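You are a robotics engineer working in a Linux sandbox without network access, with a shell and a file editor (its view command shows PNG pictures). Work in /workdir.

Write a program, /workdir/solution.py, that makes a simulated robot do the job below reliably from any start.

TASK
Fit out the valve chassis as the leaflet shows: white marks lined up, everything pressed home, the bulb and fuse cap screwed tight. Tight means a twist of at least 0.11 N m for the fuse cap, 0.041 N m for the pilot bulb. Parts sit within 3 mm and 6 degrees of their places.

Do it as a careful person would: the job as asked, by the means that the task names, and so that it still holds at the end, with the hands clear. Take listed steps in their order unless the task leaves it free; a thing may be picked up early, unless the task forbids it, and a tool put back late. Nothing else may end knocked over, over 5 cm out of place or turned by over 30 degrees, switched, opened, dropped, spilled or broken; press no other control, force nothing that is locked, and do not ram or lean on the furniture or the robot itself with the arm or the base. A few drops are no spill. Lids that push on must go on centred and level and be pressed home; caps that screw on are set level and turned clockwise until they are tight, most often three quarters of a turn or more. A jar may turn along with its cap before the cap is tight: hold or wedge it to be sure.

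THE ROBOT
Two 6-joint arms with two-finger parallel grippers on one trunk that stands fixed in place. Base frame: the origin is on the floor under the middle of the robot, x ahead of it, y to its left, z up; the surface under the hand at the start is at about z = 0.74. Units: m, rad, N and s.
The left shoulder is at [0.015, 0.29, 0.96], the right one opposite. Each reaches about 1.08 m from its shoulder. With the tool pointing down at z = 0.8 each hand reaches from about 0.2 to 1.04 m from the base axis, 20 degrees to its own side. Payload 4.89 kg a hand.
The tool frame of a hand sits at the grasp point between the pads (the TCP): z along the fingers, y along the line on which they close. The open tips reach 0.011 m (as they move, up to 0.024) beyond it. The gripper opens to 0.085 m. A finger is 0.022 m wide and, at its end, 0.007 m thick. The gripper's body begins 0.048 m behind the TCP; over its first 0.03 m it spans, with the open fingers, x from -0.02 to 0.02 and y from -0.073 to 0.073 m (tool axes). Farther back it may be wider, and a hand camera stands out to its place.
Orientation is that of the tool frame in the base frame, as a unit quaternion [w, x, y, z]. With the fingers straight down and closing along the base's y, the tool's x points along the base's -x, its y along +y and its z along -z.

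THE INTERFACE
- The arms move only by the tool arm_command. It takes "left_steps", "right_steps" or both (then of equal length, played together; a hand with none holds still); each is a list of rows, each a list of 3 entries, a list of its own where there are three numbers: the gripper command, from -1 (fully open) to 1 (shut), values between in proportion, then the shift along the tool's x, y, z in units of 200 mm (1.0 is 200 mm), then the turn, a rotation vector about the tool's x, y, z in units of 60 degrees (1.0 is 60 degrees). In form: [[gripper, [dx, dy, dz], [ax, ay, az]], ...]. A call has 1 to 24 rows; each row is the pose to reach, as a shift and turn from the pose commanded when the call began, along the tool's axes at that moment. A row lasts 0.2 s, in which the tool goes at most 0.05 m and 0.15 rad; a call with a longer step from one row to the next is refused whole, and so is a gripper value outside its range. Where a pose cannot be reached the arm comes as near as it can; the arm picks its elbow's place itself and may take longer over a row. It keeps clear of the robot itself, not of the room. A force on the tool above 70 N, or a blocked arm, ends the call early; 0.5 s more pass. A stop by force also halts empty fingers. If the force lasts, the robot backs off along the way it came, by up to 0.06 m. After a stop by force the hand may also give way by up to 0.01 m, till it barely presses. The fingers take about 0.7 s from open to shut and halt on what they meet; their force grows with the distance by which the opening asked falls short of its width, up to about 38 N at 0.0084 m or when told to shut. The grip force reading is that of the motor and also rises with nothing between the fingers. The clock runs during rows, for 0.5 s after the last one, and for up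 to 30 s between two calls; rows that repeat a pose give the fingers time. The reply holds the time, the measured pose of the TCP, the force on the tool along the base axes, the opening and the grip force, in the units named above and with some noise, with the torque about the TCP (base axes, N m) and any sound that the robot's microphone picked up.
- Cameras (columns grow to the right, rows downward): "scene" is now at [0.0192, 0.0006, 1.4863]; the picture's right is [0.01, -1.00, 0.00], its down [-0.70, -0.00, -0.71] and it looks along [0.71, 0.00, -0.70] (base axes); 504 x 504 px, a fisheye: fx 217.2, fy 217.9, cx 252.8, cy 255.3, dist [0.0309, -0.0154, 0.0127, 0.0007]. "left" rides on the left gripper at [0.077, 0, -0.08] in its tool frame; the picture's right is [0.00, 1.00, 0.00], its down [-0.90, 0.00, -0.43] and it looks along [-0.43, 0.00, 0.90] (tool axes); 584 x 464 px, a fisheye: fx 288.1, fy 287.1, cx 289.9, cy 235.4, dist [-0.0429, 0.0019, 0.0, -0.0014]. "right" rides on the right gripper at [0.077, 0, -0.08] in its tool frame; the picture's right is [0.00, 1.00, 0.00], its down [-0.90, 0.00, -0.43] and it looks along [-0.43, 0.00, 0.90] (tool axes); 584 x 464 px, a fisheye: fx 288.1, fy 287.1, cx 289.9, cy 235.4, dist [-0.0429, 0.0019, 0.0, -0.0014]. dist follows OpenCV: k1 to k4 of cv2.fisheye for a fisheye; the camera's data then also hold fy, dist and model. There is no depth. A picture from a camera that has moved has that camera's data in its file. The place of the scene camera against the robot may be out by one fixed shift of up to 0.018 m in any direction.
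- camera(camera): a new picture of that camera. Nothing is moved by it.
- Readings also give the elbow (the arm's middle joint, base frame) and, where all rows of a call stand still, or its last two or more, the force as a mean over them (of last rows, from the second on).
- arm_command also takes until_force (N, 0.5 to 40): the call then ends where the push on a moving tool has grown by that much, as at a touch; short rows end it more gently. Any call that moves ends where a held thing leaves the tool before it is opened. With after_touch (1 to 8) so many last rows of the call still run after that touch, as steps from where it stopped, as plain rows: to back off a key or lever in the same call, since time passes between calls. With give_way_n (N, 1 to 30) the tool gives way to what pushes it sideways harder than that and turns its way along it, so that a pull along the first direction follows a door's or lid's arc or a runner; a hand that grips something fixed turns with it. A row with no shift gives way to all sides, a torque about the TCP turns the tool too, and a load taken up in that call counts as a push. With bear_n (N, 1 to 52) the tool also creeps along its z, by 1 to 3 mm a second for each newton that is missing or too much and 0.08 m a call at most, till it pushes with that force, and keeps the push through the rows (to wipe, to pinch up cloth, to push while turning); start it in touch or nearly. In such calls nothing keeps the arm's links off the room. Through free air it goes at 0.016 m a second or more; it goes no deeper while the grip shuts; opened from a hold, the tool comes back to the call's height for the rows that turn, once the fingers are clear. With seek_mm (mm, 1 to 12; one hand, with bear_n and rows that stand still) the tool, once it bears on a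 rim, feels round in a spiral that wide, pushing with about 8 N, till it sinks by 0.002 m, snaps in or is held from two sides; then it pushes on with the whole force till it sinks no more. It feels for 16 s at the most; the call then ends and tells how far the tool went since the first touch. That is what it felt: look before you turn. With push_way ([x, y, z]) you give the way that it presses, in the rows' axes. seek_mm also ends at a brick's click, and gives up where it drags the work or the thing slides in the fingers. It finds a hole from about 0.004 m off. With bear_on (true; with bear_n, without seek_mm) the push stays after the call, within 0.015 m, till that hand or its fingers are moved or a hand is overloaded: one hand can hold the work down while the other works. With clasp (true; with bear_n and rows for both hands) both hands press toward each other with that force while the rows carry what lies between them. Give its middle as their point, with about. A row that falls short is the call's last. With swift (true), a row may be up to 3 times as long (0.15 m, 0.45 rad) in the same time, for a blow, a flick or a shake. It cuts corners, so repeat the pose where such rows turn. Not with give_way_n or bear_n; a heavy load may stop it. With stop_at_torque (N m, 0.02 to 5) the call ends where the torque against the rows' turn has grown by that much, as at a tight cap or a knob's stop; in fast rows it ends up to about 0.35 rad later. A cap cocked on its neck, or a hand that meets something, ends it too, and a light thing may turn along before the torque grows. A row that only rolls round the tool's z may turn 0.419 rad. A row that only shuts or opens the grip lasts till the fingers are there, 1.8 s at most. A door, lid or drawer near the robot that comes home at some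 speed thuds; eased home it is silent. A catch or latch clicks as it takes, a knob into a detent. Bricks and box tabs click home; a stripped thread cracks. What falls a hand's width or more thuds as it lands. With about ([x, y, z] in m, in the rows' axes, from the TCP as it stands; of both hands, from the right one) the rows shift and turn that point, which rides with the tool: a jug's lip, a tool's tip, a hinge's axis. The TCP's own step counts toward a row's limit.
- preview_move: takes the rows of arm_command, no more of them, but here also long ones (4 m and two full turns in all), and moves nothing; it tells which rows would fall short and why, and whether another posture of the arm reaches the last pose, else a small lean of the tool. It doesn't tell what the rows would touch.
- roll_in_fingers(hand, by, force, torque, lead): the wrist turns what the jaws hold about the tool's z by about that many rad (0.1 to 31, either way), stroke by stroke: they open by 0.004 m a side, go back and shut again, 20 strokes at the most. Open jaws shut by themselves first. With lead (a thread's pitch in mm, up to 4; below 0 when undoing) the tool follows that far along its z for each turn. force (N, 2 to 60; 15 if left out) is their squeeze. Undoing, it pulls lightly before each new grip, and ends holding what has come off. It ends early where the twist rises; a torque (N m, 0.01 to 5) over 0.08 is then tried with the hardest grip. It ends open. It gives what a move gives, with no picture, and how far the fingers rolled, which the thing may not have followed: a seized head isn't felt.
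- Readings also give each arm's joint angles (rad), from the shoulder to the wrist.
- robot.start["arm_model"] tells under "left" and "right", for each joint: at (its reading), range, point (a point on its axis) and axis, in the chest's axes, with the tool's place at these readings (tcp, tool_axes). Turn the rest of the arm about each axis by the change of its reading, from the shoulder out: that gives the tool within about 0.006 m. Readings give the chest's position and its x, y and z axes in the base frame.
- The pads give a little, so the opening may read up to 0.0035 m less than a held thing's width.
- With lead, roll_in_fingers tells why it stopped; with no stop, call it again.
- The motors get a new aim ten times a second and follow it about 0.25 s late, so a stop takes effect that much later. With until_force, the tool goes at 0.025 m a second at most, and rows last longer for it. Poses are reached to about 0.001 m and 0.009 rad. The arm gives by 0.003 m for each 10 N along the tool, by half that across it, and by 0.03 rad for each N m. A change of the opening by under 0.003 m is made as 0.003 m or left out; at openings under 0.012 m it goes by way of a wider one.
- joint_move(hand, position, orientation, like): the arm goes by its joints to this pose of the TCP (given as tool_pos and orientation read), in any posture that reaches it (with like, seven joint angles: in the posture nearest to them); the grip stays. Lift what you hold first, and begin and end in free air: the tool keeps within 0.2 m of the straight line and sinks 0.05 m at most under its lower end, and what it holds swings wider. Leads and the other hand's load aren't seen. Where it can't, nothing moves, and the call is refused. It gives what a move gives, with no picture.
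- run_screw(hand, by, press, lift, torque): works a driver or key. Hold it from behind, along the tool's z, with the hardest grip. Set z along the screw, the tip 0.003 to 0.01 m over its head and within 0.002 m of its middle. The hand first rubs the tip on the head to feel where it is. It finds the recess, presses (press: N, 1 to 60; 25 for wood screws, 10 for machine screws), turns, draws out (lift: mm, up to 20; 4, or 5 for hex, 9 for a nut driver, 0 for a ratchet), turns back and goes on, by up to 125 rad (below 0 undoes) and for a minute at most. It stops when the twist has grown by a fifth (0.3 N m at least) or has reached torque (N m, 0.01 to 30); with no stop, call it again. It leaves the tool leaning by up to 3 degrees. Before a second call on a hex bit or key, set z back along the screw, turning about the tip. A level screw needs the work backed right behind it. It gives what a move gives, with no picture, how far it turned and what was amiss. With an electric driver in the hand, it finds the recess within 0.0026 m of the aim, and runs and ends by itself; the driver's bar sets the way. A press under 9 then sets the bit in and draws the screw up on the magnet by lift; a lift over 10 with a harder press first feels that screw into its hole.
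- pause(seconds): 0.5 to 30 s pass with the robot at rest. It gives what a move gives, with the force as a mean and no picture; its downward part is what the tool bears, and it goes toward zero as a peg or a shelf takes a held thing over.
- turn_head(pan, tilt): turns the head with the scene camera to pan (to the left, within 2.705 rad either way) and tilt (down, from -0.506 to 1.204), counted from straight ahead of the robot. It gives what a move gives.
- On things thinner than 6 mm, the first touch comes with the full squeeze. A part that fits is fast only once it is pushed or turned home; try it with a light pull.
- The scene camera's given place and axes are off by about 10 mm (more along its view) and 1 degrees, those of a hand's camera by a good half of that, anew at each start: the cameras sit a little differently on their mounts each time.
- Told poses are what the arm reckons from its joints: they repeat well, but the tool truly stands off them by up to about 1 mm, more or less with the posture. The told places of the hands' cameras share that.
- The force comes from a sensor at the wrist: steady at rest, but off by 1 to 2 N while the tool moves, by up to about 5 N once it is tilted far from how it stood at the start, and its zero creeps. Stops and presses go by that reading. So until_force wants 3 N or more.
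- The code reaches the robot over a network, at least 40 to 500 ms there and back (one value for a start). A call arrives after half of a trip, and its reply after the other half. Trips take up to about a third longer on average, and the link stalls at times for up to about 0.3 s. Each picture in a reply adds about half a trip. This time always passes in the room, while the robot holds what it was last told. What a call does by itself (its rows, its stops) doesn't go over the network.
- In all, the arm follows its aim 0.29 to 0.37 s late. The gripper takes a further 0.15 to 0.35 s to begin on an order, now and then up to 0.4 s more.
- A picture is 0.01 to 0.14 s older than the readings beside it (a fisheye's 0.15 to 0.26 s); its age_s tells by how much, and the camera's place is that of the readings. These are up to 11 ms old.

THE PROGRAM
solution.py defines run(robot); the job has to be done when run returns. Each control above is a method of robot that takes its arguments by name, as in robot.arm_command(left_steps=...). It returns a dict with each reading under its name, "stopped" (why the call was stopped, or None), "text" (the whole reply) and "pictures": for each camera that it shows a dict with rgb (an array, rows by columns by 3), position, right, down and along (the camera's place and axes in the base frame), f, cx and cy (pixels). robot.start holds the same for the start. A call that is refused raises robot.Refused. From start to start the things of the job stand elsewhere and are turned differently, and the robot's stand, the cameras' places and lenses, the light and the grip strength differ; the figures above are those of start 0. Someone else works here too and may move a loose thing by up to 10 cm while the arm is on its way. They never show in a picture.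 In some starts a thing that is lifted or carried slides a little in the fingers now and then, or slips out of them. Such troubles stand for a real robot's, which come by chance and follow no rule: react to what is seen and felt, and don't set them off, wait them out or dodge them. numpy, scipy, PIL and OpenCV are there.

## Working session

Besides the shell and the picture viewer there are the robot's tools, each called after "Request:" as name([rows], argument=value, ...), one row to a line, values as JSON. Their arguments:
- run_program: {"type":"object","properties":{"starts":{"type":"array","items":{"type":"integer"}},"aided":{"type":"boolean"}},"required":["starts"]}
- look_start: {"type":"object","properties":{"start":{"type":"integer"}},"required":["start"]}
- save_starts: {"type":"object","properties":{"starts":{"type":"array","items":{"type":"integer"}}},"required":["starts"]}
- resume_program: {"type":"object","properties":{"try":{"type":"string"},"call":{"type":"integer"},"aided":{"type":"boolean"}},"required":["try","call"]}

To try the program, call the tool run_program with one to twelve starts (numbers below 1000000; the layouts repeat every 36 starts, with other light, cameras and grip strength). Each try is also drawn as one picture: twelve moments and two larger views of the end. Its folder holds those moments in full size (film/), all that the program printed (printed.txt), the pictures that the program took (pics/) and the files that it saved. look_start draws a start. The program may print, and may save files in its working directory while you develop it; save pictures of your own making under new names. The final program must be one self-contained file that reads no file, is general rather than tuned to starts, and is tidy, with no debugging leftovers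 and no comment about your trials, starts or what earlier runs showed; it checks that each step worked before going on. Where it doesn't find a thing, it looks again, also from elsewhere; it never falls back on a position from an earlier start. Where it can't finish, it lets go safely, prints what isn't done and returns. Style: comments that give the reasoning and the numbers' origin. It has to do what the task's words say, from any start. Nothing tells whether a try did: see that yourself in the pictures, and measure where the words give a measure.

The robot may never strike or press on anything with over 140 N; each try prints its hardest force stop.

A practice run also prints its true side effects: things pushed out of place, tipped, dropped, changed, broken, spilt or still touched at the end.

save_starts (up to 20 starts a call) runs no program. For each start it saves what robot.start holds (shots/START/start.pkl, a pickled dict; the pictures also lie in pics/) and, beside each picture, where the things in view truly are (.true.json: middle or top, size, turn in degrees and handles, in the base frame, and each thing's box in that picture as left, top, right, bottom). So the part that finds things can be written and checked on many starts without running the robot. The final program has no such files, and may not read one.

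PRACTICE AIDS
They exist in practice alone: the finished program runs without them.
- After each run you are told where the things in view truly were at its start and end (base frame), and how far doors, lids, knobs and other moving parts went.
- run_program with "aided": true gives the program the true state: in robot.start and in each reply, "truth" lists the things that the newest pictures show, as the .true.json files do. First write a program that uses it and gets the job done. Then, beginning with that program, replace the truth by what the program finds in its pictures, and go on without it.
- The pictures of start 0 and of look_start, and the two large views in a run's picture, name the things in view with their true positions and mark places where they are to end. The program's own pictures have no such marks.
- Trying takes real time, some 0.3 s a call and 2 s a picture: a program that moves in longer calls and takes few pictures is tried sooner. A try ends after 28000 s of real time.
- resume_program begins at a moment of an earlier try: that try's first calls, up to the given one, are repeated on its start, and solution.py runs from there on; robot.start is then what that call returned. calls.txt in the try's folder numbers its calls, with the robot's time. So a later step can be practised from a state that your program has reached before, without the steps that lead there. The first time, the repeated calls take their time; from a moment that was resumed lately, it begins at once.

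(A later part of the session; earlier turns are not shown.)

```bash
cd /workdir; cat src/60_moving.py src/70_grasps.py
```

```text
# ---------------------------------------------------------------- moving

class Trouble(Exception):
    """A step didn't work; the text says what was seen or felt."""


class Arm:
    """An arm at each of a stack of tool poses, as points and balls, to test its gaps."""

    def __init__(self, name, tools, opening, load=None, fine=True):
        self.tools, self.shapes = tools, [(gripper(opening), np.eye(4))] + ([load] if load else [])
        points = np.vstack([place(T, shape.hull if fine else shape.skin[0][:250]) for shape, T in self.shapes])
        self.points = place(tools, points)
        # Only the finger tips are known to a millimetre; farther back the hand gets up to 3 mm more.
        self.padding = np.clip((-points[:, 2] - 10 * MM) / 10, 0, 3 * MM)
        q = inverse(name, tools)
        self.reached = room_in_joints(q) > -0.05
        links = forward(name, np.nan_to_num(q, nan=1.0))[1]
        self.balls = np.concatenate([np.linspace(a, b, n, axis=1) for (a, b, _), n in zip(links, BALLS)], 1)
        self.radii = np.repeat([radius for _, _, radius in links], BALLS)

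    def gaps(self, things, within=0.02):
        """The gap to each thing (first axis) at each pose."""
        gaps = np.full((len(things) + 1, len(self.tools)), within)
        for points, radii in ((self.points, self.padding), (self.balls, self.radii)):
            low, high = points.min((0, 1)), points.max((0, 1))
            for row, thing in zip(gaps, things):
                size = norm(thing.shape.highs.max(0) - thing.shape.lows.min(0)) / 2
                if norm(np.clip(thing.middle, low, high) - thing.middle) < size + within + radii.max():
                    row[:] = np.minimum(row, (thing.gap(points, within + radii.max()) - radii).min(1))
        return np.where(self.reached, gaps, -1.0)

    def gap_to(self, other, within=0.02):
        """The gap to the other arm at each pair of poses."""
        gap = (norm(self.balls[:, :, None] - other.balls[:, None]) - self.radii[:, None] - other.radii).min((1, 2))
        for a, b in ((self, other), (other, self)):
            for shape, T in a.shapes:
                frame = inv(a.tools @ T)
                gap = np.minimum(gap, shape.gap(place(frame, b.points), within).min(1))
                gap = np.minimum(gap, (shape.gap(place(frame, b.balls), 0.1) - b.radii).min(1))
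        return gap


BALLS = (6, 3, 8, 3, 3, 4)  # along each link
ROW_SHIFT, ROW_TURN = 0.046, 0.138  # a row may go 0.05 m and 0.15 rad
GUARD = 6  # N: well over the 2 N by which the force reading wanders in a move
TRAVEL_GAP = 0.018


def first_good(order, test, most=300, batch=12):
    """The first index of that order that passes the test, which takes them by batches."""
    for start in range(0, min(len(order), most), batch):
        good = test(order[start:start + batch])
        if good.any():
            return order[start + good.argmax()]
    return None


def ranked(costs):
    return np.argsort(costs)[:np.isfinite(costs).sum()]


class Hand:
    def __init__(self, name, start):
        self.name, self.offset = name, np.zeros(3)  # offset: from this arm's reckoning to the common frame
        self.read(start)
        self.aim, self.asked = self.tool, FULL_OPENING
        told = start["pictures"][name]
        self.mount = inv(self.tool) @ pose(told["position"], axes(told["along"], np.array(told["right"])))
        self.part, self.grip = None, None  # what it holds, and that thing's pose in the tool's frame
        self.rest = pose([0.48, 0.5 * SIDE[name], 1.02], axes(-Z, -X))

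    def read(self, reply):
        w, *xyz = reply[self.name + "_orientation"]
        self.tool = pose(reply[self.name + "_tool_pos"] + self.offset, Rotation.from_quat([*xyz, w]).as_matrix())
        self.opening = reply[self.name + "_width"]
        self.force, self.torque = (np.array(reply[f"{self.name}_wrist_{k}"]) for k in ("force", "torque"))

    def at(self, tools, fine=False):
        """This arm as it is now, but at these tool poses."""
        if self.part:
            return Arm(self.name, tools, self.opening, (self.part.shape, self.grip), fine)
        return Arm(self.name, tools, max(self.opening, self.asked), None, fine)

    def body(self):
        """The hand and the arm as things that may hide others."""
        links = forward(self.name, np.nan_to_num(inverse(self.name, self.tool), nan=1.0))[1]
        return [Thing("hand", gripper(self.opening), self.tool)] + [
            Thing("link", Shape(rod("robot", (-15, norm(b - a) / MM + 15), radius / MM)),
                  pose(a, axes(b - a, np.array([0.3, 0.5, 0.8])))) for a, b, radius in links]

    def strain(self, tools):
        """What it costs to go to these poses: a little for the way, more near the joints' limits."""
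        q = inverse(self.name, tools)
        room = room_in_joints(q)
        way = np.abs(q - np.nan_to_num(inverse(self.name, self.aim))) @ [1, 1, 1, 1, 1, 0.5]
        return np.where(room > 0, 0.04 * way + np.maximum(1 - room / 0.2, 0) ** 2 / 2, np.inf)


class Mover:
    """Moves both arms among the things that it knows of."""

    def __init__(self, robot):
        self.robot, self.reply, self.halt = robot, robot.start, None
        self.hands = [Hand(name, robot.start) for name in SIDE]
        self.things = [ENDLESS_BENCH]

    def other(self, hand):
        return self.hands[hand is self.hands[0]]

    def play(self, paths, hold=0, **options):
        """Take each hand through its poses, one a row, and hold the last. False if the call was stopped."""
        paths = {hand: np.concatenate([path] + [path[-1:]] * hold) for hand, path in paths.items()}
        while len(next(iter(paths.values()))):
            rows = {hand: inv(hand.aim) @ path[:24] for hand, path in paths.items()}
            # A rotation vector jumps at half a turn, so a call ends before that.
            count = min(int(np.cumprod(norm(turn_of(r)) < 2.6).sum()) for r in rows.values())
            steps = {hand.name + "_steps": [[1 - 2 * hand.asked / FULL_OPENING, (T[:3, 3] / 0.2).round(6).tolist(),
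                                             (turn_of(T) / (60 * DEG)).round(6).tolist()] for T in r[:count]]
                     for hand, r in rows.items()}
            self.reply = self.robot.arm_command(**steps, **options)
            for hand in self.hands:
                hand.read(self.reply)
            # Rows count from the commanded pose. Where the robot has changed that by itself, or has
            # had time to settle on it, the measured pose stands for it.
            self.halt = self.reply["stopped"] or ("out of reach" in self.reply["text"] and "a pose was out of reach")
            settled = hold >= 2 and all(len(path) == count for path in paths.values())
            for hand, path in paths.items():
                hand.aim = hand.tool if self.halt or "bear_n" in options or settled else path[count - 1]
            self.notice_losses()
            if self.halt:
                return False
            paths = {hand: path[count:] for hand, path in paths.items()}
        return True

    def notice_losses(self):
        for hand in self.hands:
            if hand.part and hand.opening < 1.5 * MM:
                name, hand.part = hand.part.name, None
                self.dropped_near = hand.tool[:3, 3]
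                raise Trouble(f"the {name} left the {hand.name} hand")

    def glide(self, hand, goal, step=ROW_SHIFT, turn_step=ROW_TURN, **options):
        """Go straight to a pose."""
        way = inv(hand.aim) @ goal
        count = int(max(norm(way[:3, 3]) / step, norm(turn_of(way)) / turn_step)) + 1
        return self.play({hand: between(hand.aim, goal, np.arange(1, count + 1) / count)}, **options)

    def stay(self, hand, rows=2, **options):
        return self.play({hand: hand.aim[None]}, hold=rows, **options)

    def set_jaws(self, hand, opening):
        hand.asked = float(np.clip(opening, 0, FULL_OPENING))
        self.stay(hand, 0)

    def leg(self, a, b, least):
        """Tool poses of both arms between two postures (2 x 6 joint angles), at most a row apart."""
        shares = np.linspace(0, 1, 41)
        for _ in range(2):
            tools = [forward(h.name, q0 + np.outer(shares, q1 - q0))[0] for h, q0, q1 in zip(self.hands, a, b)]
            ways = np.array([inv(T[:-1]) @ T[1:] for T in tools])
            rows = np.maximum(norm(ways[..., :3, 3]) / ROW_SHIFT, norm(turn_of(ways)) / ROW_TURN).max(0)
            done = np.concatenate([[0], np.cumsum(rows + 1e-9)])
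            shares = np.interp(np.linspace(0, done[-1], int(done[-1] * least) + 2), done, shares)
        return tools

    def clearance(self, tools):
        left, right = (hand.at(T) for hand, T in zip(self.hands, tools))
        return np.min([*left.gaps(self.things), *right.gaps(self.things), left.gap_to(right)], 0)

    def route(self, start, end):
        """Postures from start to end with a clear way from each to the next, or None."""
        def tools_at(q):
            return [forward(hand.name, angles[None])[0] for hand, angles in zip(self.hands, q)]

        def clear(a, b):
            gaps = self.clearance(self.leg(a, b, 1.5))
            # An end that lies nearer to something may keep that gap for the first few rows.
            ramp = 3 * MM * np.maximum(np.arange(len(gaps)) - 2, 0) - 1.5 * MM
            wanted = [ramp + (max(gap, 3 * MM) if q is start or q is end else 1.0)
                      for q, gap in ((a, gaps[0]), (b, gaps[-1]))]
            return np.all((gaps >= np.minimum(np.minimum(wanted[0], wanted[1][::-1]), TRAVEL_GAP))[int(a is start):])

        def shifted(q, shift):
            new = np.array([inverse(h.name, pose(shift * [1, SIDE[h.name], 1]) @ T[0])
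                            for h, T in zip(self.hands, tools_at(q))])
            return np.where(room_in_joints(new)[:, None] > 0, new, q)

        def stops():
            rest = np.array([inverse(hand.name, hand.rest) for hand in self.hands])
            for shift in np.array([[0, 0, 0.07], [-0.03, 0.06, 0.1], [-0.1, 0.1, 0.15]]):
                yield from (shifted(q, shift) for q in ((start + end) / 2, start, end))
                yield from (np.array([start[0], end[1]]), np.array([end[0], start[1]]))[:2 * (shift[0] == 0)]
            yield rest
            for _ in range(60):
                base = (start, end, (start + end) / 2)[RANDOM.integers(3)]
                q = base + RANDOM.random((2, 1)) ** 2 * (rest - base) + RANDOM.normal(0, 0.1, (2, 6))
                yield np.clip(q, JOINT_LOW, JOINT_HIGH)

        if clear(start, end):
            return [start, end]
        outs, ins = [], []
        for stop in stops():
            if self.clearance(tools_at(stop))[0] < TRAVEL_GAP:
                continue
            out, back = clear(start, stop), clear(stop, end)
            if out and back:
                return [start, stop, end]
            for a, b in [(stop, q) for q in ins[:4] if out] + [(q, stop) for q in outs[:4] if back]:
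                if clear(a, b):
                    return [start, a, b, end]
            outs, ins = outs + [stop] * bool(out), ins + [stop] * bool(back)
        return None

    def travel(self, goals, hold=2):
        """Through free air to these tool poses; a hand without a goal goes to its resting place."""
        goals = [goals.get(hand, hand.rest) for hand in self.hands]
        start = np.array([inverse(hand.name, hand.aim) for hand in self.hands])
        end = np.array([inverse(hand.name, T) for hand, T in zip(self.hands, goals)])
        postures = self.route(start, end) if np.isfinite([start, end]).all() else None
        if postures is None:
            raise Trouble("no clear way for the arms")
        # Each leg begins with the end of the one before: a row of rest, so that no corner is cut.
        paths = np.concatenate([self.leg(a, b, 1) for a, b in zip(postures, postures[1:])], 1)[:, 1:]
        if not self.play(dict(zip(self.hands, paths)), hold):
            raise Trouble("stopped on the way: " + self.halt)

    def look(self, hand):
        picture = self.robot.camera(camera=hand.name)["pictures"][hand.name]
        return self.view_of(hand, picture)

    def view_of(self, hand, picture):
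        other = self.other(hand)
        return View(picture, hand.name, hand.tool, hand.mount, hand.body()[:1] + other.body(), other.tool)

    def vantage(self, hand, point, distance, side=Z, shun=(), things=None):
        """A tool pose whose camera sees the point, from near that side and not from the shunned places."""
        slant, heading, roll, farther = grid(np.arange(5, 60, 15) * DEG, *[np.arange(12) * 30 * DEG] * 2, [1, 1.3, 1.7])
        away = level(heading) * np.sin(slant)[:, None] + np.outer(np.cos(slant), Z)
        eyes = point + away * distance * farther[:, None]
        # The fingers fill the picture's lower part, so the point is put 15 degrees above its middle.
        tools = pose(eyes, axes(-away, level(roll))) @ spin(X, -15 * DEG) @ inv(hand.mount)
        costs = hand.strain(tools) + angle_between(away, side) + 2 * np.log(farther)
        for eye in shun:
            costs += 4 * np.maximum(0.6 - angle_between(away, eye - point), 0)
        things = self.things if things is None else things

        def good(batch):
            return (hand.at(tools[batch]).gaps(self.things).min(0) > 0.015) & [
                unhidden(eye, point[None], things, [])[0] for eye in eyes[batch]]

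        best = first_good(ranked(costs), good)
        return (np.inf, None) if best is None else (costs[best], tools[best])


# ---------------------------------------------------------------- grasps
# A grasp is the tool's pose in the part's frame. The jaws always close across the part's axis.

PAD_HALF_WIDTH, PAD_LENGTH = 0.011, 0.0375


@lru_cache(maxsize=None)
def profile(name):
    """Places along the part, a millimetre apart, and its half width at each."""
    stations = np.arange(0.5 * MM, length_of(name), MM)
    radii = np.zeros(len(stations))
    for solid in SHAPES[name].solids:
        z = stations - solid.T[2, 3]
        radii = np.maximum(radii, (np.abs(z) <= solid.half[2]) * (solid.radius(z) if solid.radii else solid.half[0]))
    return stations, radii


def pinch(name, grasps, tips=None):
    """For each grasp: the width between the pads, and the length of the line along which they hold.

    tips: how far the finger tips stand beyond the grasps' origins, if not as at the part's usual width."""
    stations, radii = profile(name)
    p = place(inv(grasps), np.outer(stations, Z))
    depth = (tip_reach(2 * np.median(radii)) if tips is None else tips) - p[..., 2]
    inside = np.minimum(PAD_HALF_WIDTH - np.abs(p[..., 0]), np.minimum(depth, PAD_LENGTH - depth))
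    radius = np.sqrt(np.maximum(radii ** 2 - np.minimum(inside, 0) ** 2, 0)).max(-1)
    # The pads give by over a millimetre, so they also hold what is that much thinner. Pins are no handle.
    holding = (inside > MM) & (radii > radius[..., None] - 1.3 * MM) & (stations > KINDS[name].pins * MM)
    return 2 * radius, holding.sum(-1) * MM


def shakiness(name, grasps):
    """What a grasp costs for holding the part over less than the wanted length."""
    held = pinch(name, grasps)[1] / (KINDS[name].hold * MM)
    return np.where(held > 0.35, 2.5 * np.maximum(1 - held, 0) ** 2, np.inf)


def lean_of(grasps):
    return angle_between(grasps[..., :3, 2], -Z)


class Grasps:
    """The usable grasps of one kind of part, all from its +x side; turning them about its axis gives the rest."""

    def __init__(self, name):
        kind, length = KINDS[name], length_of(name)
        stations = np.arange(2 * MM, length, 2.5 * MM if length < 0.04 else 5 * MM)
        bites = np.unique(np.round(np.array([2, 4.5, 7, 10, 14, 19]).clip(0, profile(name)[1].max() / MM + 8))) * MM
        lean, station, bite, flip = grid(np.arange(30, 151, 15) * DEG, stations, bites, [1, -1])
        # Along the axis, and nearly so, the depth alone matters: from the top, and from the foot.
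        depths = np.array(kind.depths) * MM
        tops = grid(np.array([0, 10, 20, 30, 40]) * DEG, length - depths + 3 * MM, [3 * MM], [1, -1])
        feet = grid(np.array([180, 165]) * DEG, depths + kind.pins * MM - 3 * MM, [3 * MM], [1, -1])
        lean, station, bite, flip = np.concatenate([tops, feet, [lean, station, bite, flip]], 1)
        z = -np.outer(np.sin(lean), X) - np.outer(np.cos(lean), Z)
        at_tips = pose(np.outer(station, Z) + z * bite[:, None], axes(z, np.cross(np.outer(flip, Y), z)))
        width = pinch(name, at_tips, 0.0)[0]
        tools = at_tips @ pose(np.outer(-tip_reach(width), Z))
        # Where the hand is: the stretch of the axis that it keeps the other hand from, and whether the part fits in.
        palm, (low, high) = np.zeros(len(tools)), np.zeros((2, len(tools)))
        for w in np.unique(np.round(width / (2 * MM))):
            rows = np.round(width / (2 * MM)) == w
            points = place(tools[rows], gripper(2 * w * MM + 4 * MM).hull)
            palm[rows] = SHAPES[name].gap(points, 0.01).min(1)
            near = norm(points[..., :2]) < w * MM + 0.016
            low[rows], high[rows] = np.where(near, points[..., 2], 1).min(1), np.where(near, points[..., 2], -1).max(1)
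        # Off its middle, a part's weight twists it in the jaws; a shallow bite lets it squirt out.
        cost = (shakiness(name, tools) + 5 * np.abs(station - length / 2) * np.sin(lean)
                + 0.6 * np.maximum(1 - bite / (9 * MM), 0) * (np.sin(lean) > 0.7))
        keep = np.isfinite(cost) & (palm > 0)
        self.tools, self.width, self.cost, self.low, self.high = (a[keep] for a in (tools, width, cost, low, high))
        self.final = (np.arange(len(tools)) < len(tops[0]))[keep]
        self.rolls = np.arange(0, 360, 90 if name == "coil" else 15) * DEG

    def all_round(self, rows):
        """These rows at every roll: the grasps, and the row of each."""
        row, roll = grid(np.flatnonzero(rows), self.rolls)
        return spin(Z, roll) @ self.tools[row], row


grasps_of = lru_cache(maxsize=None)(Grasps)
```

```bash
cd /workdir; cat src/75_surveying.py; cat src/90_fitting.py; cat solution.py; cat dev/core.py dev/harness.py
```

```text
# ---------------------------------------------------------------- keeping track of the bench

class Surveyor(Mover):
    """Finds the bench and what is on it, and keeps that knowledge fresh."""

    def __init__(self, robot):
        super().__init__(robot)
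        self.chassis, self.ground = None, None
        self.loose = []  # the parts that lie about; like all else, they are in things as well
        self.wanted = Counter(name for name, _ in JOB)  # how many of each kind aren't fitted yet

    def forget(self, part):
        self.loose.remove(part)
        self.things.remove(part)

    def get_bearings(self):
        """Find the bench, the chassis and the leaflet from well in front of where things stand."""
        views = [self.view_of(hand, self.robot.start["pictures"][hand.name]) for hand in self.hands]
        for x, y, z in ((0.52, 0.17, 1.05), (0.55, 0.35, 1.12), (0.6, 0.17, 1.15)):
            self.travel({h: pose([x, y * SIDE[h.name], z], axes(X / 5 - Z, -X)) for h in self.hands})
            views += [self.look(hand) for hand in self.hands]
            bench = find_bench(views)
            if bench is None:
                continue
            things = [bench]
            for name in ("chassis", "leaflet"):
                things.append(find_furniture([Sight(v, things) for v in views], Ground(things), name))
                if things[-1] is None:
                    break
            else:
                self.chassis, things[2].shape, self.things = things[1], LEAFLET_STAND, things
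                return views
        raise Trouble("the chassis and the leaflet aren't both to be seen")

    def rolled_views(self, hand):
        """Views of the chassis for finding a camera's mount.

        Four differ by a roll of the wrist alone, which shows where the camera is from the tool's
        axis. Two more, over the chassis's ends, tell a turned camera from a turned chassis."""
        centre = self.chassis.T[:3, 3] + Z * (SOCKET_TOP + 5) * MM
        slant, heading, distance = grid(np.arange(0, 41, 10) * DEG, np.arange(12) * 30 * DEG, [0.125, 0.16])
        away = level(heading) * np.sin(slant)[:, None] + np.outer(np.cos(slant), Z)
        q = inverse(hand.name, pose(centre + away * distance[:, None], axes(-away, -X)))
        q = np.repeat(q[:, None], 4, 1)
        q[..., 5] = np.array([-135, -45, 45, 135]) * DEG
        tools = forward(hand.name, np.nan_to_num(q, nan=3.0))[0]
        best = first_good(ranked(hand.strain(tools).mean(1) + slant + distance), lambda batch: np.array(
            [hand.at(T).gaps(self.things, 0.04).min() > 0.035 for T in tools[batch]]), batch=1)
        if best is None:
            raise Trouble(f"the {hand.name} hand can't get over the chassis")
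        self.travel({hand: tools[best, 0]})
        views = [self.look(hand)]
        for tool in tools[best, 1:]:
            self.roll_to(hand, tool)
            views.append(self.look(hand))
        for end in (-0.12, 0.12):
            views += self.look_at({hand: centre + end * self.chassis.T[:3, 0] + Z * 0.01}, 0.2)
        return views

    def roll_to(self, hand, tool):
        """Rows that only roll may be three times as long as others."""
        angle = turn_of(inv(hand.aim) @ tool)[2]
        count = int(abs(angle) / 0.35) + 1
        if not self.play({hand: hand.aim @ spin(Z, angle * np.arange(1, count + 1) / count)}, hold=2):
            raise Trouble("stopped in a roll: " + self.halt)

    def look_at(self, points, distance, **wishes):
        """A view of each hand's point; both at once where the arms leave each other room."""
        goals = {hand: self.vantage(hand, point, distance, **wishes)[1] for hand, point in points.items()}
        goals = {hand: T for hand, T in goals.items() if T is not None}
        together = len(goals) == 2 and self.clearance([goals[h][None] for h in self.hands])[0] > 0.012
        views = []
        for group in [goals] if together else [{hand: T} for hand, T in goals.items()]:
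            self.travel(group)
            views += [self.look(hand) for hand in group]
        return views

    def calibrate_cameras(self, earlier):
        """Find each camera's true mount, and bring both arms to one frame: that of the chassis they both see."""
        seen, views = {}, list(earlier)
        for hand in self.hands:
            for _ in range(3):
                own = self.rolled_views(hand)
                mount, seen[hand], support = calibrate(own, self.chassis)
                if support.min() > 0.55:
                    break
                self.chassis.T = self.chassis_in(own).T
            else:
                raise Trouble(f"the {hand.name} camera's pictures don't fit the chassis")
            hand.mount, self.chassis.T, views = mount, seen[hand], views + own
        self.chassis.T = between(*seen.values(), [0.5])[0]
        self.chassis.T[2, 3] = BENCH_TOP
        for hand in self.hands:
            hand.offset = self.chassis.T[:3, 3] - seen[hand][:3, 3]
            hand.aim = pose(hand.offset) @ hand.aim
            for view in views:
                if view.hand == hand.name:
                    view.camera = pose(hand.offset) @ view.tool @ hand.mount
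        return views

    def chassis_in(self, views):
        things = [t for t in self.things if t.name in ("bench", "leaflet")]
        chassis = find_furniture([Sight(v, things) for v in views], Ground(things), "chassis")
        if chassis is None:
            raise Trouble("the chassis isn't to be seen")
        return chassis

    def sweep(self, shift=(0, 0)):
        """Views from above of all the bench within reach of the chassis: they overlap by about half."""
        centre = self.chassis.T[:3, 3] + [*shift, 0.01]
        views = []
        for x, y in ((-0.15, 0.17), (-0.13, 0.4), (0.03, 0.42), (0.17, 0.4), (0.17, 0.22), (0.02, 0.22), (0.15, 0.06)):
            views += self.look_at({h: centre + [x, y * SIDE[h.name], 0] for h in self.hands}, 0.25)
        return views

    def survey(self):
        views = self.calibrate_cameras(self.get_bearings())
        close = self.sweep()
        self.things[0] = find_bench(views[:4] + close) or self.things[0]
        sights = [Sight(v, self.things) for v in close + views[-12::2]]
        for name in ("rack", "board"):
            thing = find_furniture(sights, Ground(self.things[:2]), name)
            if thing:
                thing.T = fitted_upright([s.view for s in sights if norm(s.eye - thing.middle) < 0.33], thing,
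                                         self.things)[0]
                self.things.append(thing)
                for sight in sights:
                    sight.add(thing, 0.5 * MM)
        self.ground = Ground(self.things)
        self.find_missing(sights)

    def find_missing(self, sights, near=None):
        held = [hand.part for hand in self.hands if hand.part]
        missing = self.wanted - Counter(part.name for part in self.loose + held)
        for name in CLUES:
            if missing[name]:
                found = find_parts(sights, self.ground, name, missing[name], near)
                self.loose += found
                self.things += found

    def refresh(self, views, point, radius=0.11):
        """Check the loose parts near the point against fresh views; look there for those that are missing."""
        near = [part for name in CLUES for part in self.loose
                if part.name == name and norm(part.middle - point) < radius]
        sights = [Sight(v, [t for t in self.things if t not in near]) for v in views]
        for part in near:
            # A part that these views hardly show is left as it was.
            if marks(sights, part.name, part.T).pixels > 0.12 * part.shape.skin[3] * (290 / 0.2) ** 2:
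                T = adjusted(sights, self.ground, part.name, part.T, 0.5, 600)
                if marks(sights, part.name, T).worth < 0.5:
                    self.forget(part)
                    continue
                part.T = T
            for sight in sights:
                sight.add(part, 1.5 * MM)
        self.find_missing(sights, (point, radius + 0.1))


# ---------------------------------------------------------------- putting parts in

class Fitter(Handler):
    def height(self, hand):
        """How far the held part's foot is over its home, going by the hand."""
        return (hand.tool @ hand.grip)[2, 3] - BENCH_TOP - KINDS[hand.part.name].home * MM

    def bring_over(self, hand, at, roll):
        """Hold the part 4 mm over its socket. Gives the tool's pose with the part home."""
        name = hand.part.name

        def home():
            return self.seat_of(name, at) @ spin(Z, roll) @ inv(hand.grip)

        self.travel({hand: pose(Z * self.entry_of(name)) @ home()})
        hand.part.T = hand.tool @ hand.grip
        T, support = fitted_upright([self.look(hand)], self.chassis, self.things + [hand.part],
                                    (0.001, 0.001, 0.0005, 0.003), 2)
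        self.note = (T[:3, 3] - self.chassis.T[:3, 3]) * 1000, np.degrees(turn_of(inv(self.chassis.T) @ T)[2]), support
        tool = T @ inv(self.chassis.T) @ home()
        over = pose(Z * (KINDS[name].touch - KINDS[name].home + 4) * MM) @ tool
        if not self.glide(hand, over, step=0.01, hold=2, until_force=GUARD):
            raise Trouble(f"the {name} met something on its way down")
        self.glide(hand, over, hold=2)
        return tool
import sys; sys.path.insert(0,'/workdir/dev')
from harness import *
def tell(c,h,tag):
    say(tag,'h%.1f'%(c.height(h)*1000 if h.part else 0),'F',h.force.round(1),'Mz %.3f'%h.torque[2],'w%.1f'%(h.opening*1000),(c.halt or '')[30:70],[l[:110] for l in c.reply['text'].split('\n') if l.startswith(('heard','the '))])
def run(robot):
    c=begin(robot); c.survey(); dump('state',c); say('survey',c.robot.t,len(c.loose),short(c.chassis.T),'%.2f'%np.degrees(turn_of(c.chassis.T)[2]))
    for i in {0:[0,1,3,7],1:[5,10,6,11],2:[12,14],4:[13,15],5:[16,17,18]}[start_number()]:
        name,at=JOB[i]; seat=c.seat_of(name,at); finals=c.final_costs(name,seat)
        h=c.pick_up(name,finals); h,roll=c.make_ready(h,seat,finals); tool=c.bring_over(h,at,roll); say(name,h.name,'lean %.0f'%np.degrees(lean_of(inv(h.grip))),short(c.note),'F',h.force)
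        c.glide(h,pose(-Z*0.006)@tool,step=0.002,until_force=4); tell(c,h,'touch'); down=(-h.aim[2,:3]).tolist()
        if KINDS[name].torque:
            c.stay(h,3,bear_n=4); tell(c,h,'bear'); done=False
            for k in range(6):
                while inverse(h.name,h.aim)[5]*SIDE[h.name]<2.0 and not done:
                    done=not c.glide(h,h.aim@spin(Z,0.8),turn_step=0.1,hold=3,bear_n=4,stop_at_torque=KINDS[name].torque*1.3); tell(c,h,'turn')
                if done: break
                p=h.part; h.part=None; w=h.opening; c.set_jaws(h,w+0.008); c.roll_to(h,h.aim@spin(Z,-2)); c.roll_to(h,h.aim@spin(Z,-2)); c.set_jaws(h,0); h.part=p
            c.stay(h,3); tell(c,h,'rest')
        else:
            if c.height(h)>(KINDS[name].touch-KINDS[name].home-1.5)*MM: c.stay(h,2,bear_n=10,seek_mm=4,push_way=down); tell(c,h,'seek')
            for f in (10,20,30,45)[:1 if name=='fuse' else 4]: c.stay(h,6,bear_n=f,push_way=down); tell(c,h,'bear%d'%f)
        p=h.part; p.T=h.tool@h.grip; h.part=None; c.wanted[name]-=1; c.set_jaws(h,h.opening+2*SEAT_PLAY); c.glide(h,backed(h.aim,0.06),step=0.02); c.things.append(p)
        v=c.look_at({h:p.T[:3,3]+[0,0,length_of(name)+0.01]},0.15,side=unit(Z-X)); dump('fitted',(v,c.things,c.robot.seen))
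        say([(t['centre'],t['yaw'],t['tilt'],t['foot_top_z']) for t in c.robot.seen if norm(np.array(t['centre'][:2])-seat[:2,3])<0.02 and 'chassis' not in t['name']],seat[:2,3],c.robot.t); dump('state',c)
"""Dev: load src/*.py into this namespace, plus drawing helpers."""
import glob as _g, pickle, json, time, sys
for _f in sorted(_g.glob('/workdir/src/[0-9]*.py')): exec(compile(open(_f).read(),_f,'exec'))
np.set_printoptions(suppress=True,linewidth=200,precision=3)
def save(fn,rgb): cv2.imwrite(fn,np.ascontiguousarray(rgb[...,::-1]))
def tile(ims,n):
    ims=list(ims)
    while len(ims)%n: ims.append(ims[0]*0)
    return np.vstack([np.hstack(ims[i:i+n]) for i in range(0,len(ims),n)])
MOUNT0=pose([0.077,0,-0.08],np.array([[0,1,0],[-0.9025,0,-0.4307],[-0.4307,0,0.9025]]).T); MOUNT0[:3,:3]=turn(turn_of(MOUNT0))
CAL0={'left':np.array([-0.0047,0.0004,0.0029,-0.0112,0.002,0.0024]),'right':np.array([0.0077,0.003,-0.011,0.0008,0.0045,0.0075])}
def mount(x): return pose(MOUNT0[:3,3]+x[:3],turn(x[3:6])@MOUNT0[:3,:3])
def oldview(p,x=np.zeros(6)):
    h=p['hand']; body=[Thing('hand',gripper(p['w'][k]),p['T'][k]) for k in SIDE]
    v=View(p,h,p['T'][h],mount(x),body); v.p=p; return v
def draw(v,things,zoom=2,hide=(),step=0.002,centre=None,size=None,gain=1.0,vis=True):
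    im=np.clip(cv2.resize(v.rgb,None,fx=zoom,fy=zoom,interpolation=cv2.INTER_CUBIC).astype(float)*gain,0,255).astype(np.uint8)
    for t in things:
        eye=(inv(t.T)@v.camera)[:3,3]; P=place(t.T,np.vstack([s.outline(eye,step)[0] for s in t.shape.solids]))
        if vis: P=P[unhidden(v.camera[:3,3],P,things,hide)]
        uv=np.rint((v.pixels(place(inv(v.camera),P))+0.5)*zoom-0.5).astype(int)
        ok=(uv>=0).all(1)&(uv[:,0]<im.shape[1])&(uv[:,1]<im.shape[0]); im[uv[ok,1],uv[ok,0]]=(0,255,0)
    if centre is not None:
        c=(v.pixels(place(inv(v.camera),np.array([centre])))[0]*zoom).astype(int); w,h=size
        im=np.pad(im,((h,h),(w,w),(0,0))); c=np.clip(c,0,[im.shape[1]-2*w,im.shape[0]-2*h]); im=im[c[1]+h-h//2:c[1]+2*h-h//2,c[0]+w-w//2:c[0]+2*w-w//2]
    return im
X0=np.array([-5.217,0.912,3.809,-7.931,3.313,1.719,6.843,2.866,-11.157,0.536,7.803,6.857])*1e-3
def view0(p): return oldview(p,X0[:6] if p['hand']=='left' else X0[6:])
def plane(v,o,ex,ey,w,h,res,tick=0.01):
    a,b=np.meshgrid((np.arange(w)-w/2)*res,(np.arange(h)-h/2)*res); P=np.asarray(o)+a[...,None]*ex+b[...,None]*ey
    im=v.sample(v.pixels((P-v.camera[:3,3])@v.camera[:3,:3])).astype(np.uint8)
    for k in range(-60,61):
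        x=int(w/2+k*tick/res); y=int(h/2+k*tick/res); n=10 if k%5==0 else 4
        if 0<=x<w: im[:n,x]=im[-n:,x]=im[h//2-n//2:h//2+n//2,x]=(255,255,0)
        if 0<=y<h: im[y,:n]=im[y,-n:]=im[y,w//2-n//2:w//2+n//2]=(255,255,0)
    return im
"""Dev: wraps src with logging. log.txt = calls, rec/*.pkl = recorded arguments of perception functions."""
import sys, os, time, pickle, traceback, io
sys.path.insert(0,'/workdir/dev')
import core
from core import *
LOG=None; T0=time.time(); N=[0]; CELL=[None]; PICS={}
def log(*a):
    global LOG
    LOG=LOG or open('log.txt','w',buffering=1); print(*a,file=LOG)
def say(*a): log(*a); print(*a)
def brief(r,hs):
    o=''
    for h in hs:
        if h+'_tool_pos' in r: o+=' %s p%s F%s M%s w%.1f g%.0f'%(h[0],(np.array(r[h+'_tool_pos'])*1000).round(1).tolist(),np.round(r[h+'_wrist_force'],1).tolist(),np.round(r[h+'_wrist_torque'],3).tolist(),r[h+'_width']*1000,r[h+'_grip_force'])
    x=[l for l in r['text'].split('\n') if not l.startswith(('time','left_','right_','chest','head pan','stopped in')) and 'joints allow' not in l and l.strip()]
    return o+(' STOP '+r['stopped'][:110] if r.get('stopped') else '')+(' '+str(x)[:260] if x else '')
class Proxy:
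    def __init__(s,robot): s.r=robot; s.start=robot.start; s.Refused=robot.Refused; s.truth={}; s.t=0
    def __getattr__(s,name):
        f=getattr(s.r,name)
        def g(**k):
            r=f(**k); N[0]+=1; s.t=r.get('time',s.t)
            if name=='camera':
                log(N[0],'camera',k['camera']); s.seen=r.get('truth')
                p=r['pictures'][k['camera']]; PICS[id(p['rgb'])]=N[0]
            else:
                hs=[h for h in SIDE if h+'_steps' in k or k.get('hand')==h] or list(SIDE)
                log(N[0],'t%.1f'%s.t,len(k.get(hs[0]+'_steps',[])),{a:b for a,b in k.items() if not a.endswith('_steps')} or '',brief(r,hs))
            return r
        return g
class Pick(pickle.Pickler):
    def persistent_id(s,o):
        if isinstance(o,Proxy): return ('robot',)
        if isinstance(o,Shape):
            for n,v in SHAPES.items():
                if v is o: return ('shape',n)
            return ('solids',o.solids)
        if isinstance(o,np.ndarray) and o.dtype==np.uint8 and o.ndim==3: return ('jpg',cv2.imencode('.jpg',o,[cv2.IMWRITE_JPEG_QUALITY,97,cv2.IMWRITE_JPEG_SAMPLING_FACTOR,cv2.IMWRITE_JPEG_SAMPLING_FACTOR_444])[1].tobytes())
class Unpick(pickle.Unpickler):
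    def persistent_load(s,p):
        return None if p[0]=='robot' else SHAPES[p[1]] if p[0]=='shape' else Shape(*p[1]) if p[0]=='solids' else cv2.imdecode(np.frombuffer(p[1],np.uint8),1)
def dump(tag,o):
    os.makedirs('rec',exist_ok=True)
    with open('rec/%04d_%s.pkl'%(N[0],tag),'wb') as f: Pick(f).dump(o)
def load(fn): return Unpick(open(fn,'rb')).load()
def short(v):
    if isinstance(v,Hand): return v.name
    if isinstance(v,Thing): return '%s%s'%(v.name,(v.middle*1000).round(1).tolist())
    if isinstance(v,np.ndarray) and v.shape==(4,4): return '<%s z%s>'%((v[:3,3]*1000).round(1).tolist(),v[:3,2].round(3).tolist())
    if isinstance(v,np.ndarray): return str(v.round(2).tolist()) if v.size<7 else '..'
    if isinstance(v,(float,np.floating)): return '%.3g'%v
    if isinstance(v,(tuple,list)): return '('+' '.join(map(short,v))+')' if len(v)<6 else '..'
    return str(v) if isinstance(v,(str,int,bool,type(None))) else '..'
def watch(owner,name,record=False):
    f=getattr(owner,name)
    def g(*a,**k):
        t=time.process_time()
        if record: dump(name,(a,k,getattr(CELL[0].robot,'seen',None)))
        try: r=f(*a,**k)
        except Trouble as e: log('#',name,'TROUBLE',e); raise
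        log('#',name,' '.join(short(x) for x in a if isinstance(x,(Hand,Thing,str))),'->',short(r),'cpu %.1f'%(time.process_time()-t)); return r
    setattr(owner,name,g)
def instrument():
    for n in ('grip_in','mark_in','calibrate'): watch(core,n,True)
    for n in ('refresh','located'): watch(Fitter,n,True)
    for n in ('survey','pick_up','plan_pick','meeting','hand_over','make_ready','final_costs','route','show','plan_hand_over'): watch(Fitter,n)
    f=Fitter.find_missing
    def fm(s,sights,near=None):
        if near is None: dump('find_missing',(s,[x.view for x in sights]))
        n=len(s.loose); f(s,sights,near); log('# found',*[short(p) for p in s.loose[n:]])
    Fitter.find_missing=fm
def begin(robot,state=None):
    instrument(); p=Proxy(robot)
    if state:
        c=load(state); c.robot=p; N[0]=int(os.path.basename(state)[:4])
    else: c=Fitter(p)
    CELL[0]=c; return c
def start_number(): return int(os.getcwd().split('start')[-1])
```

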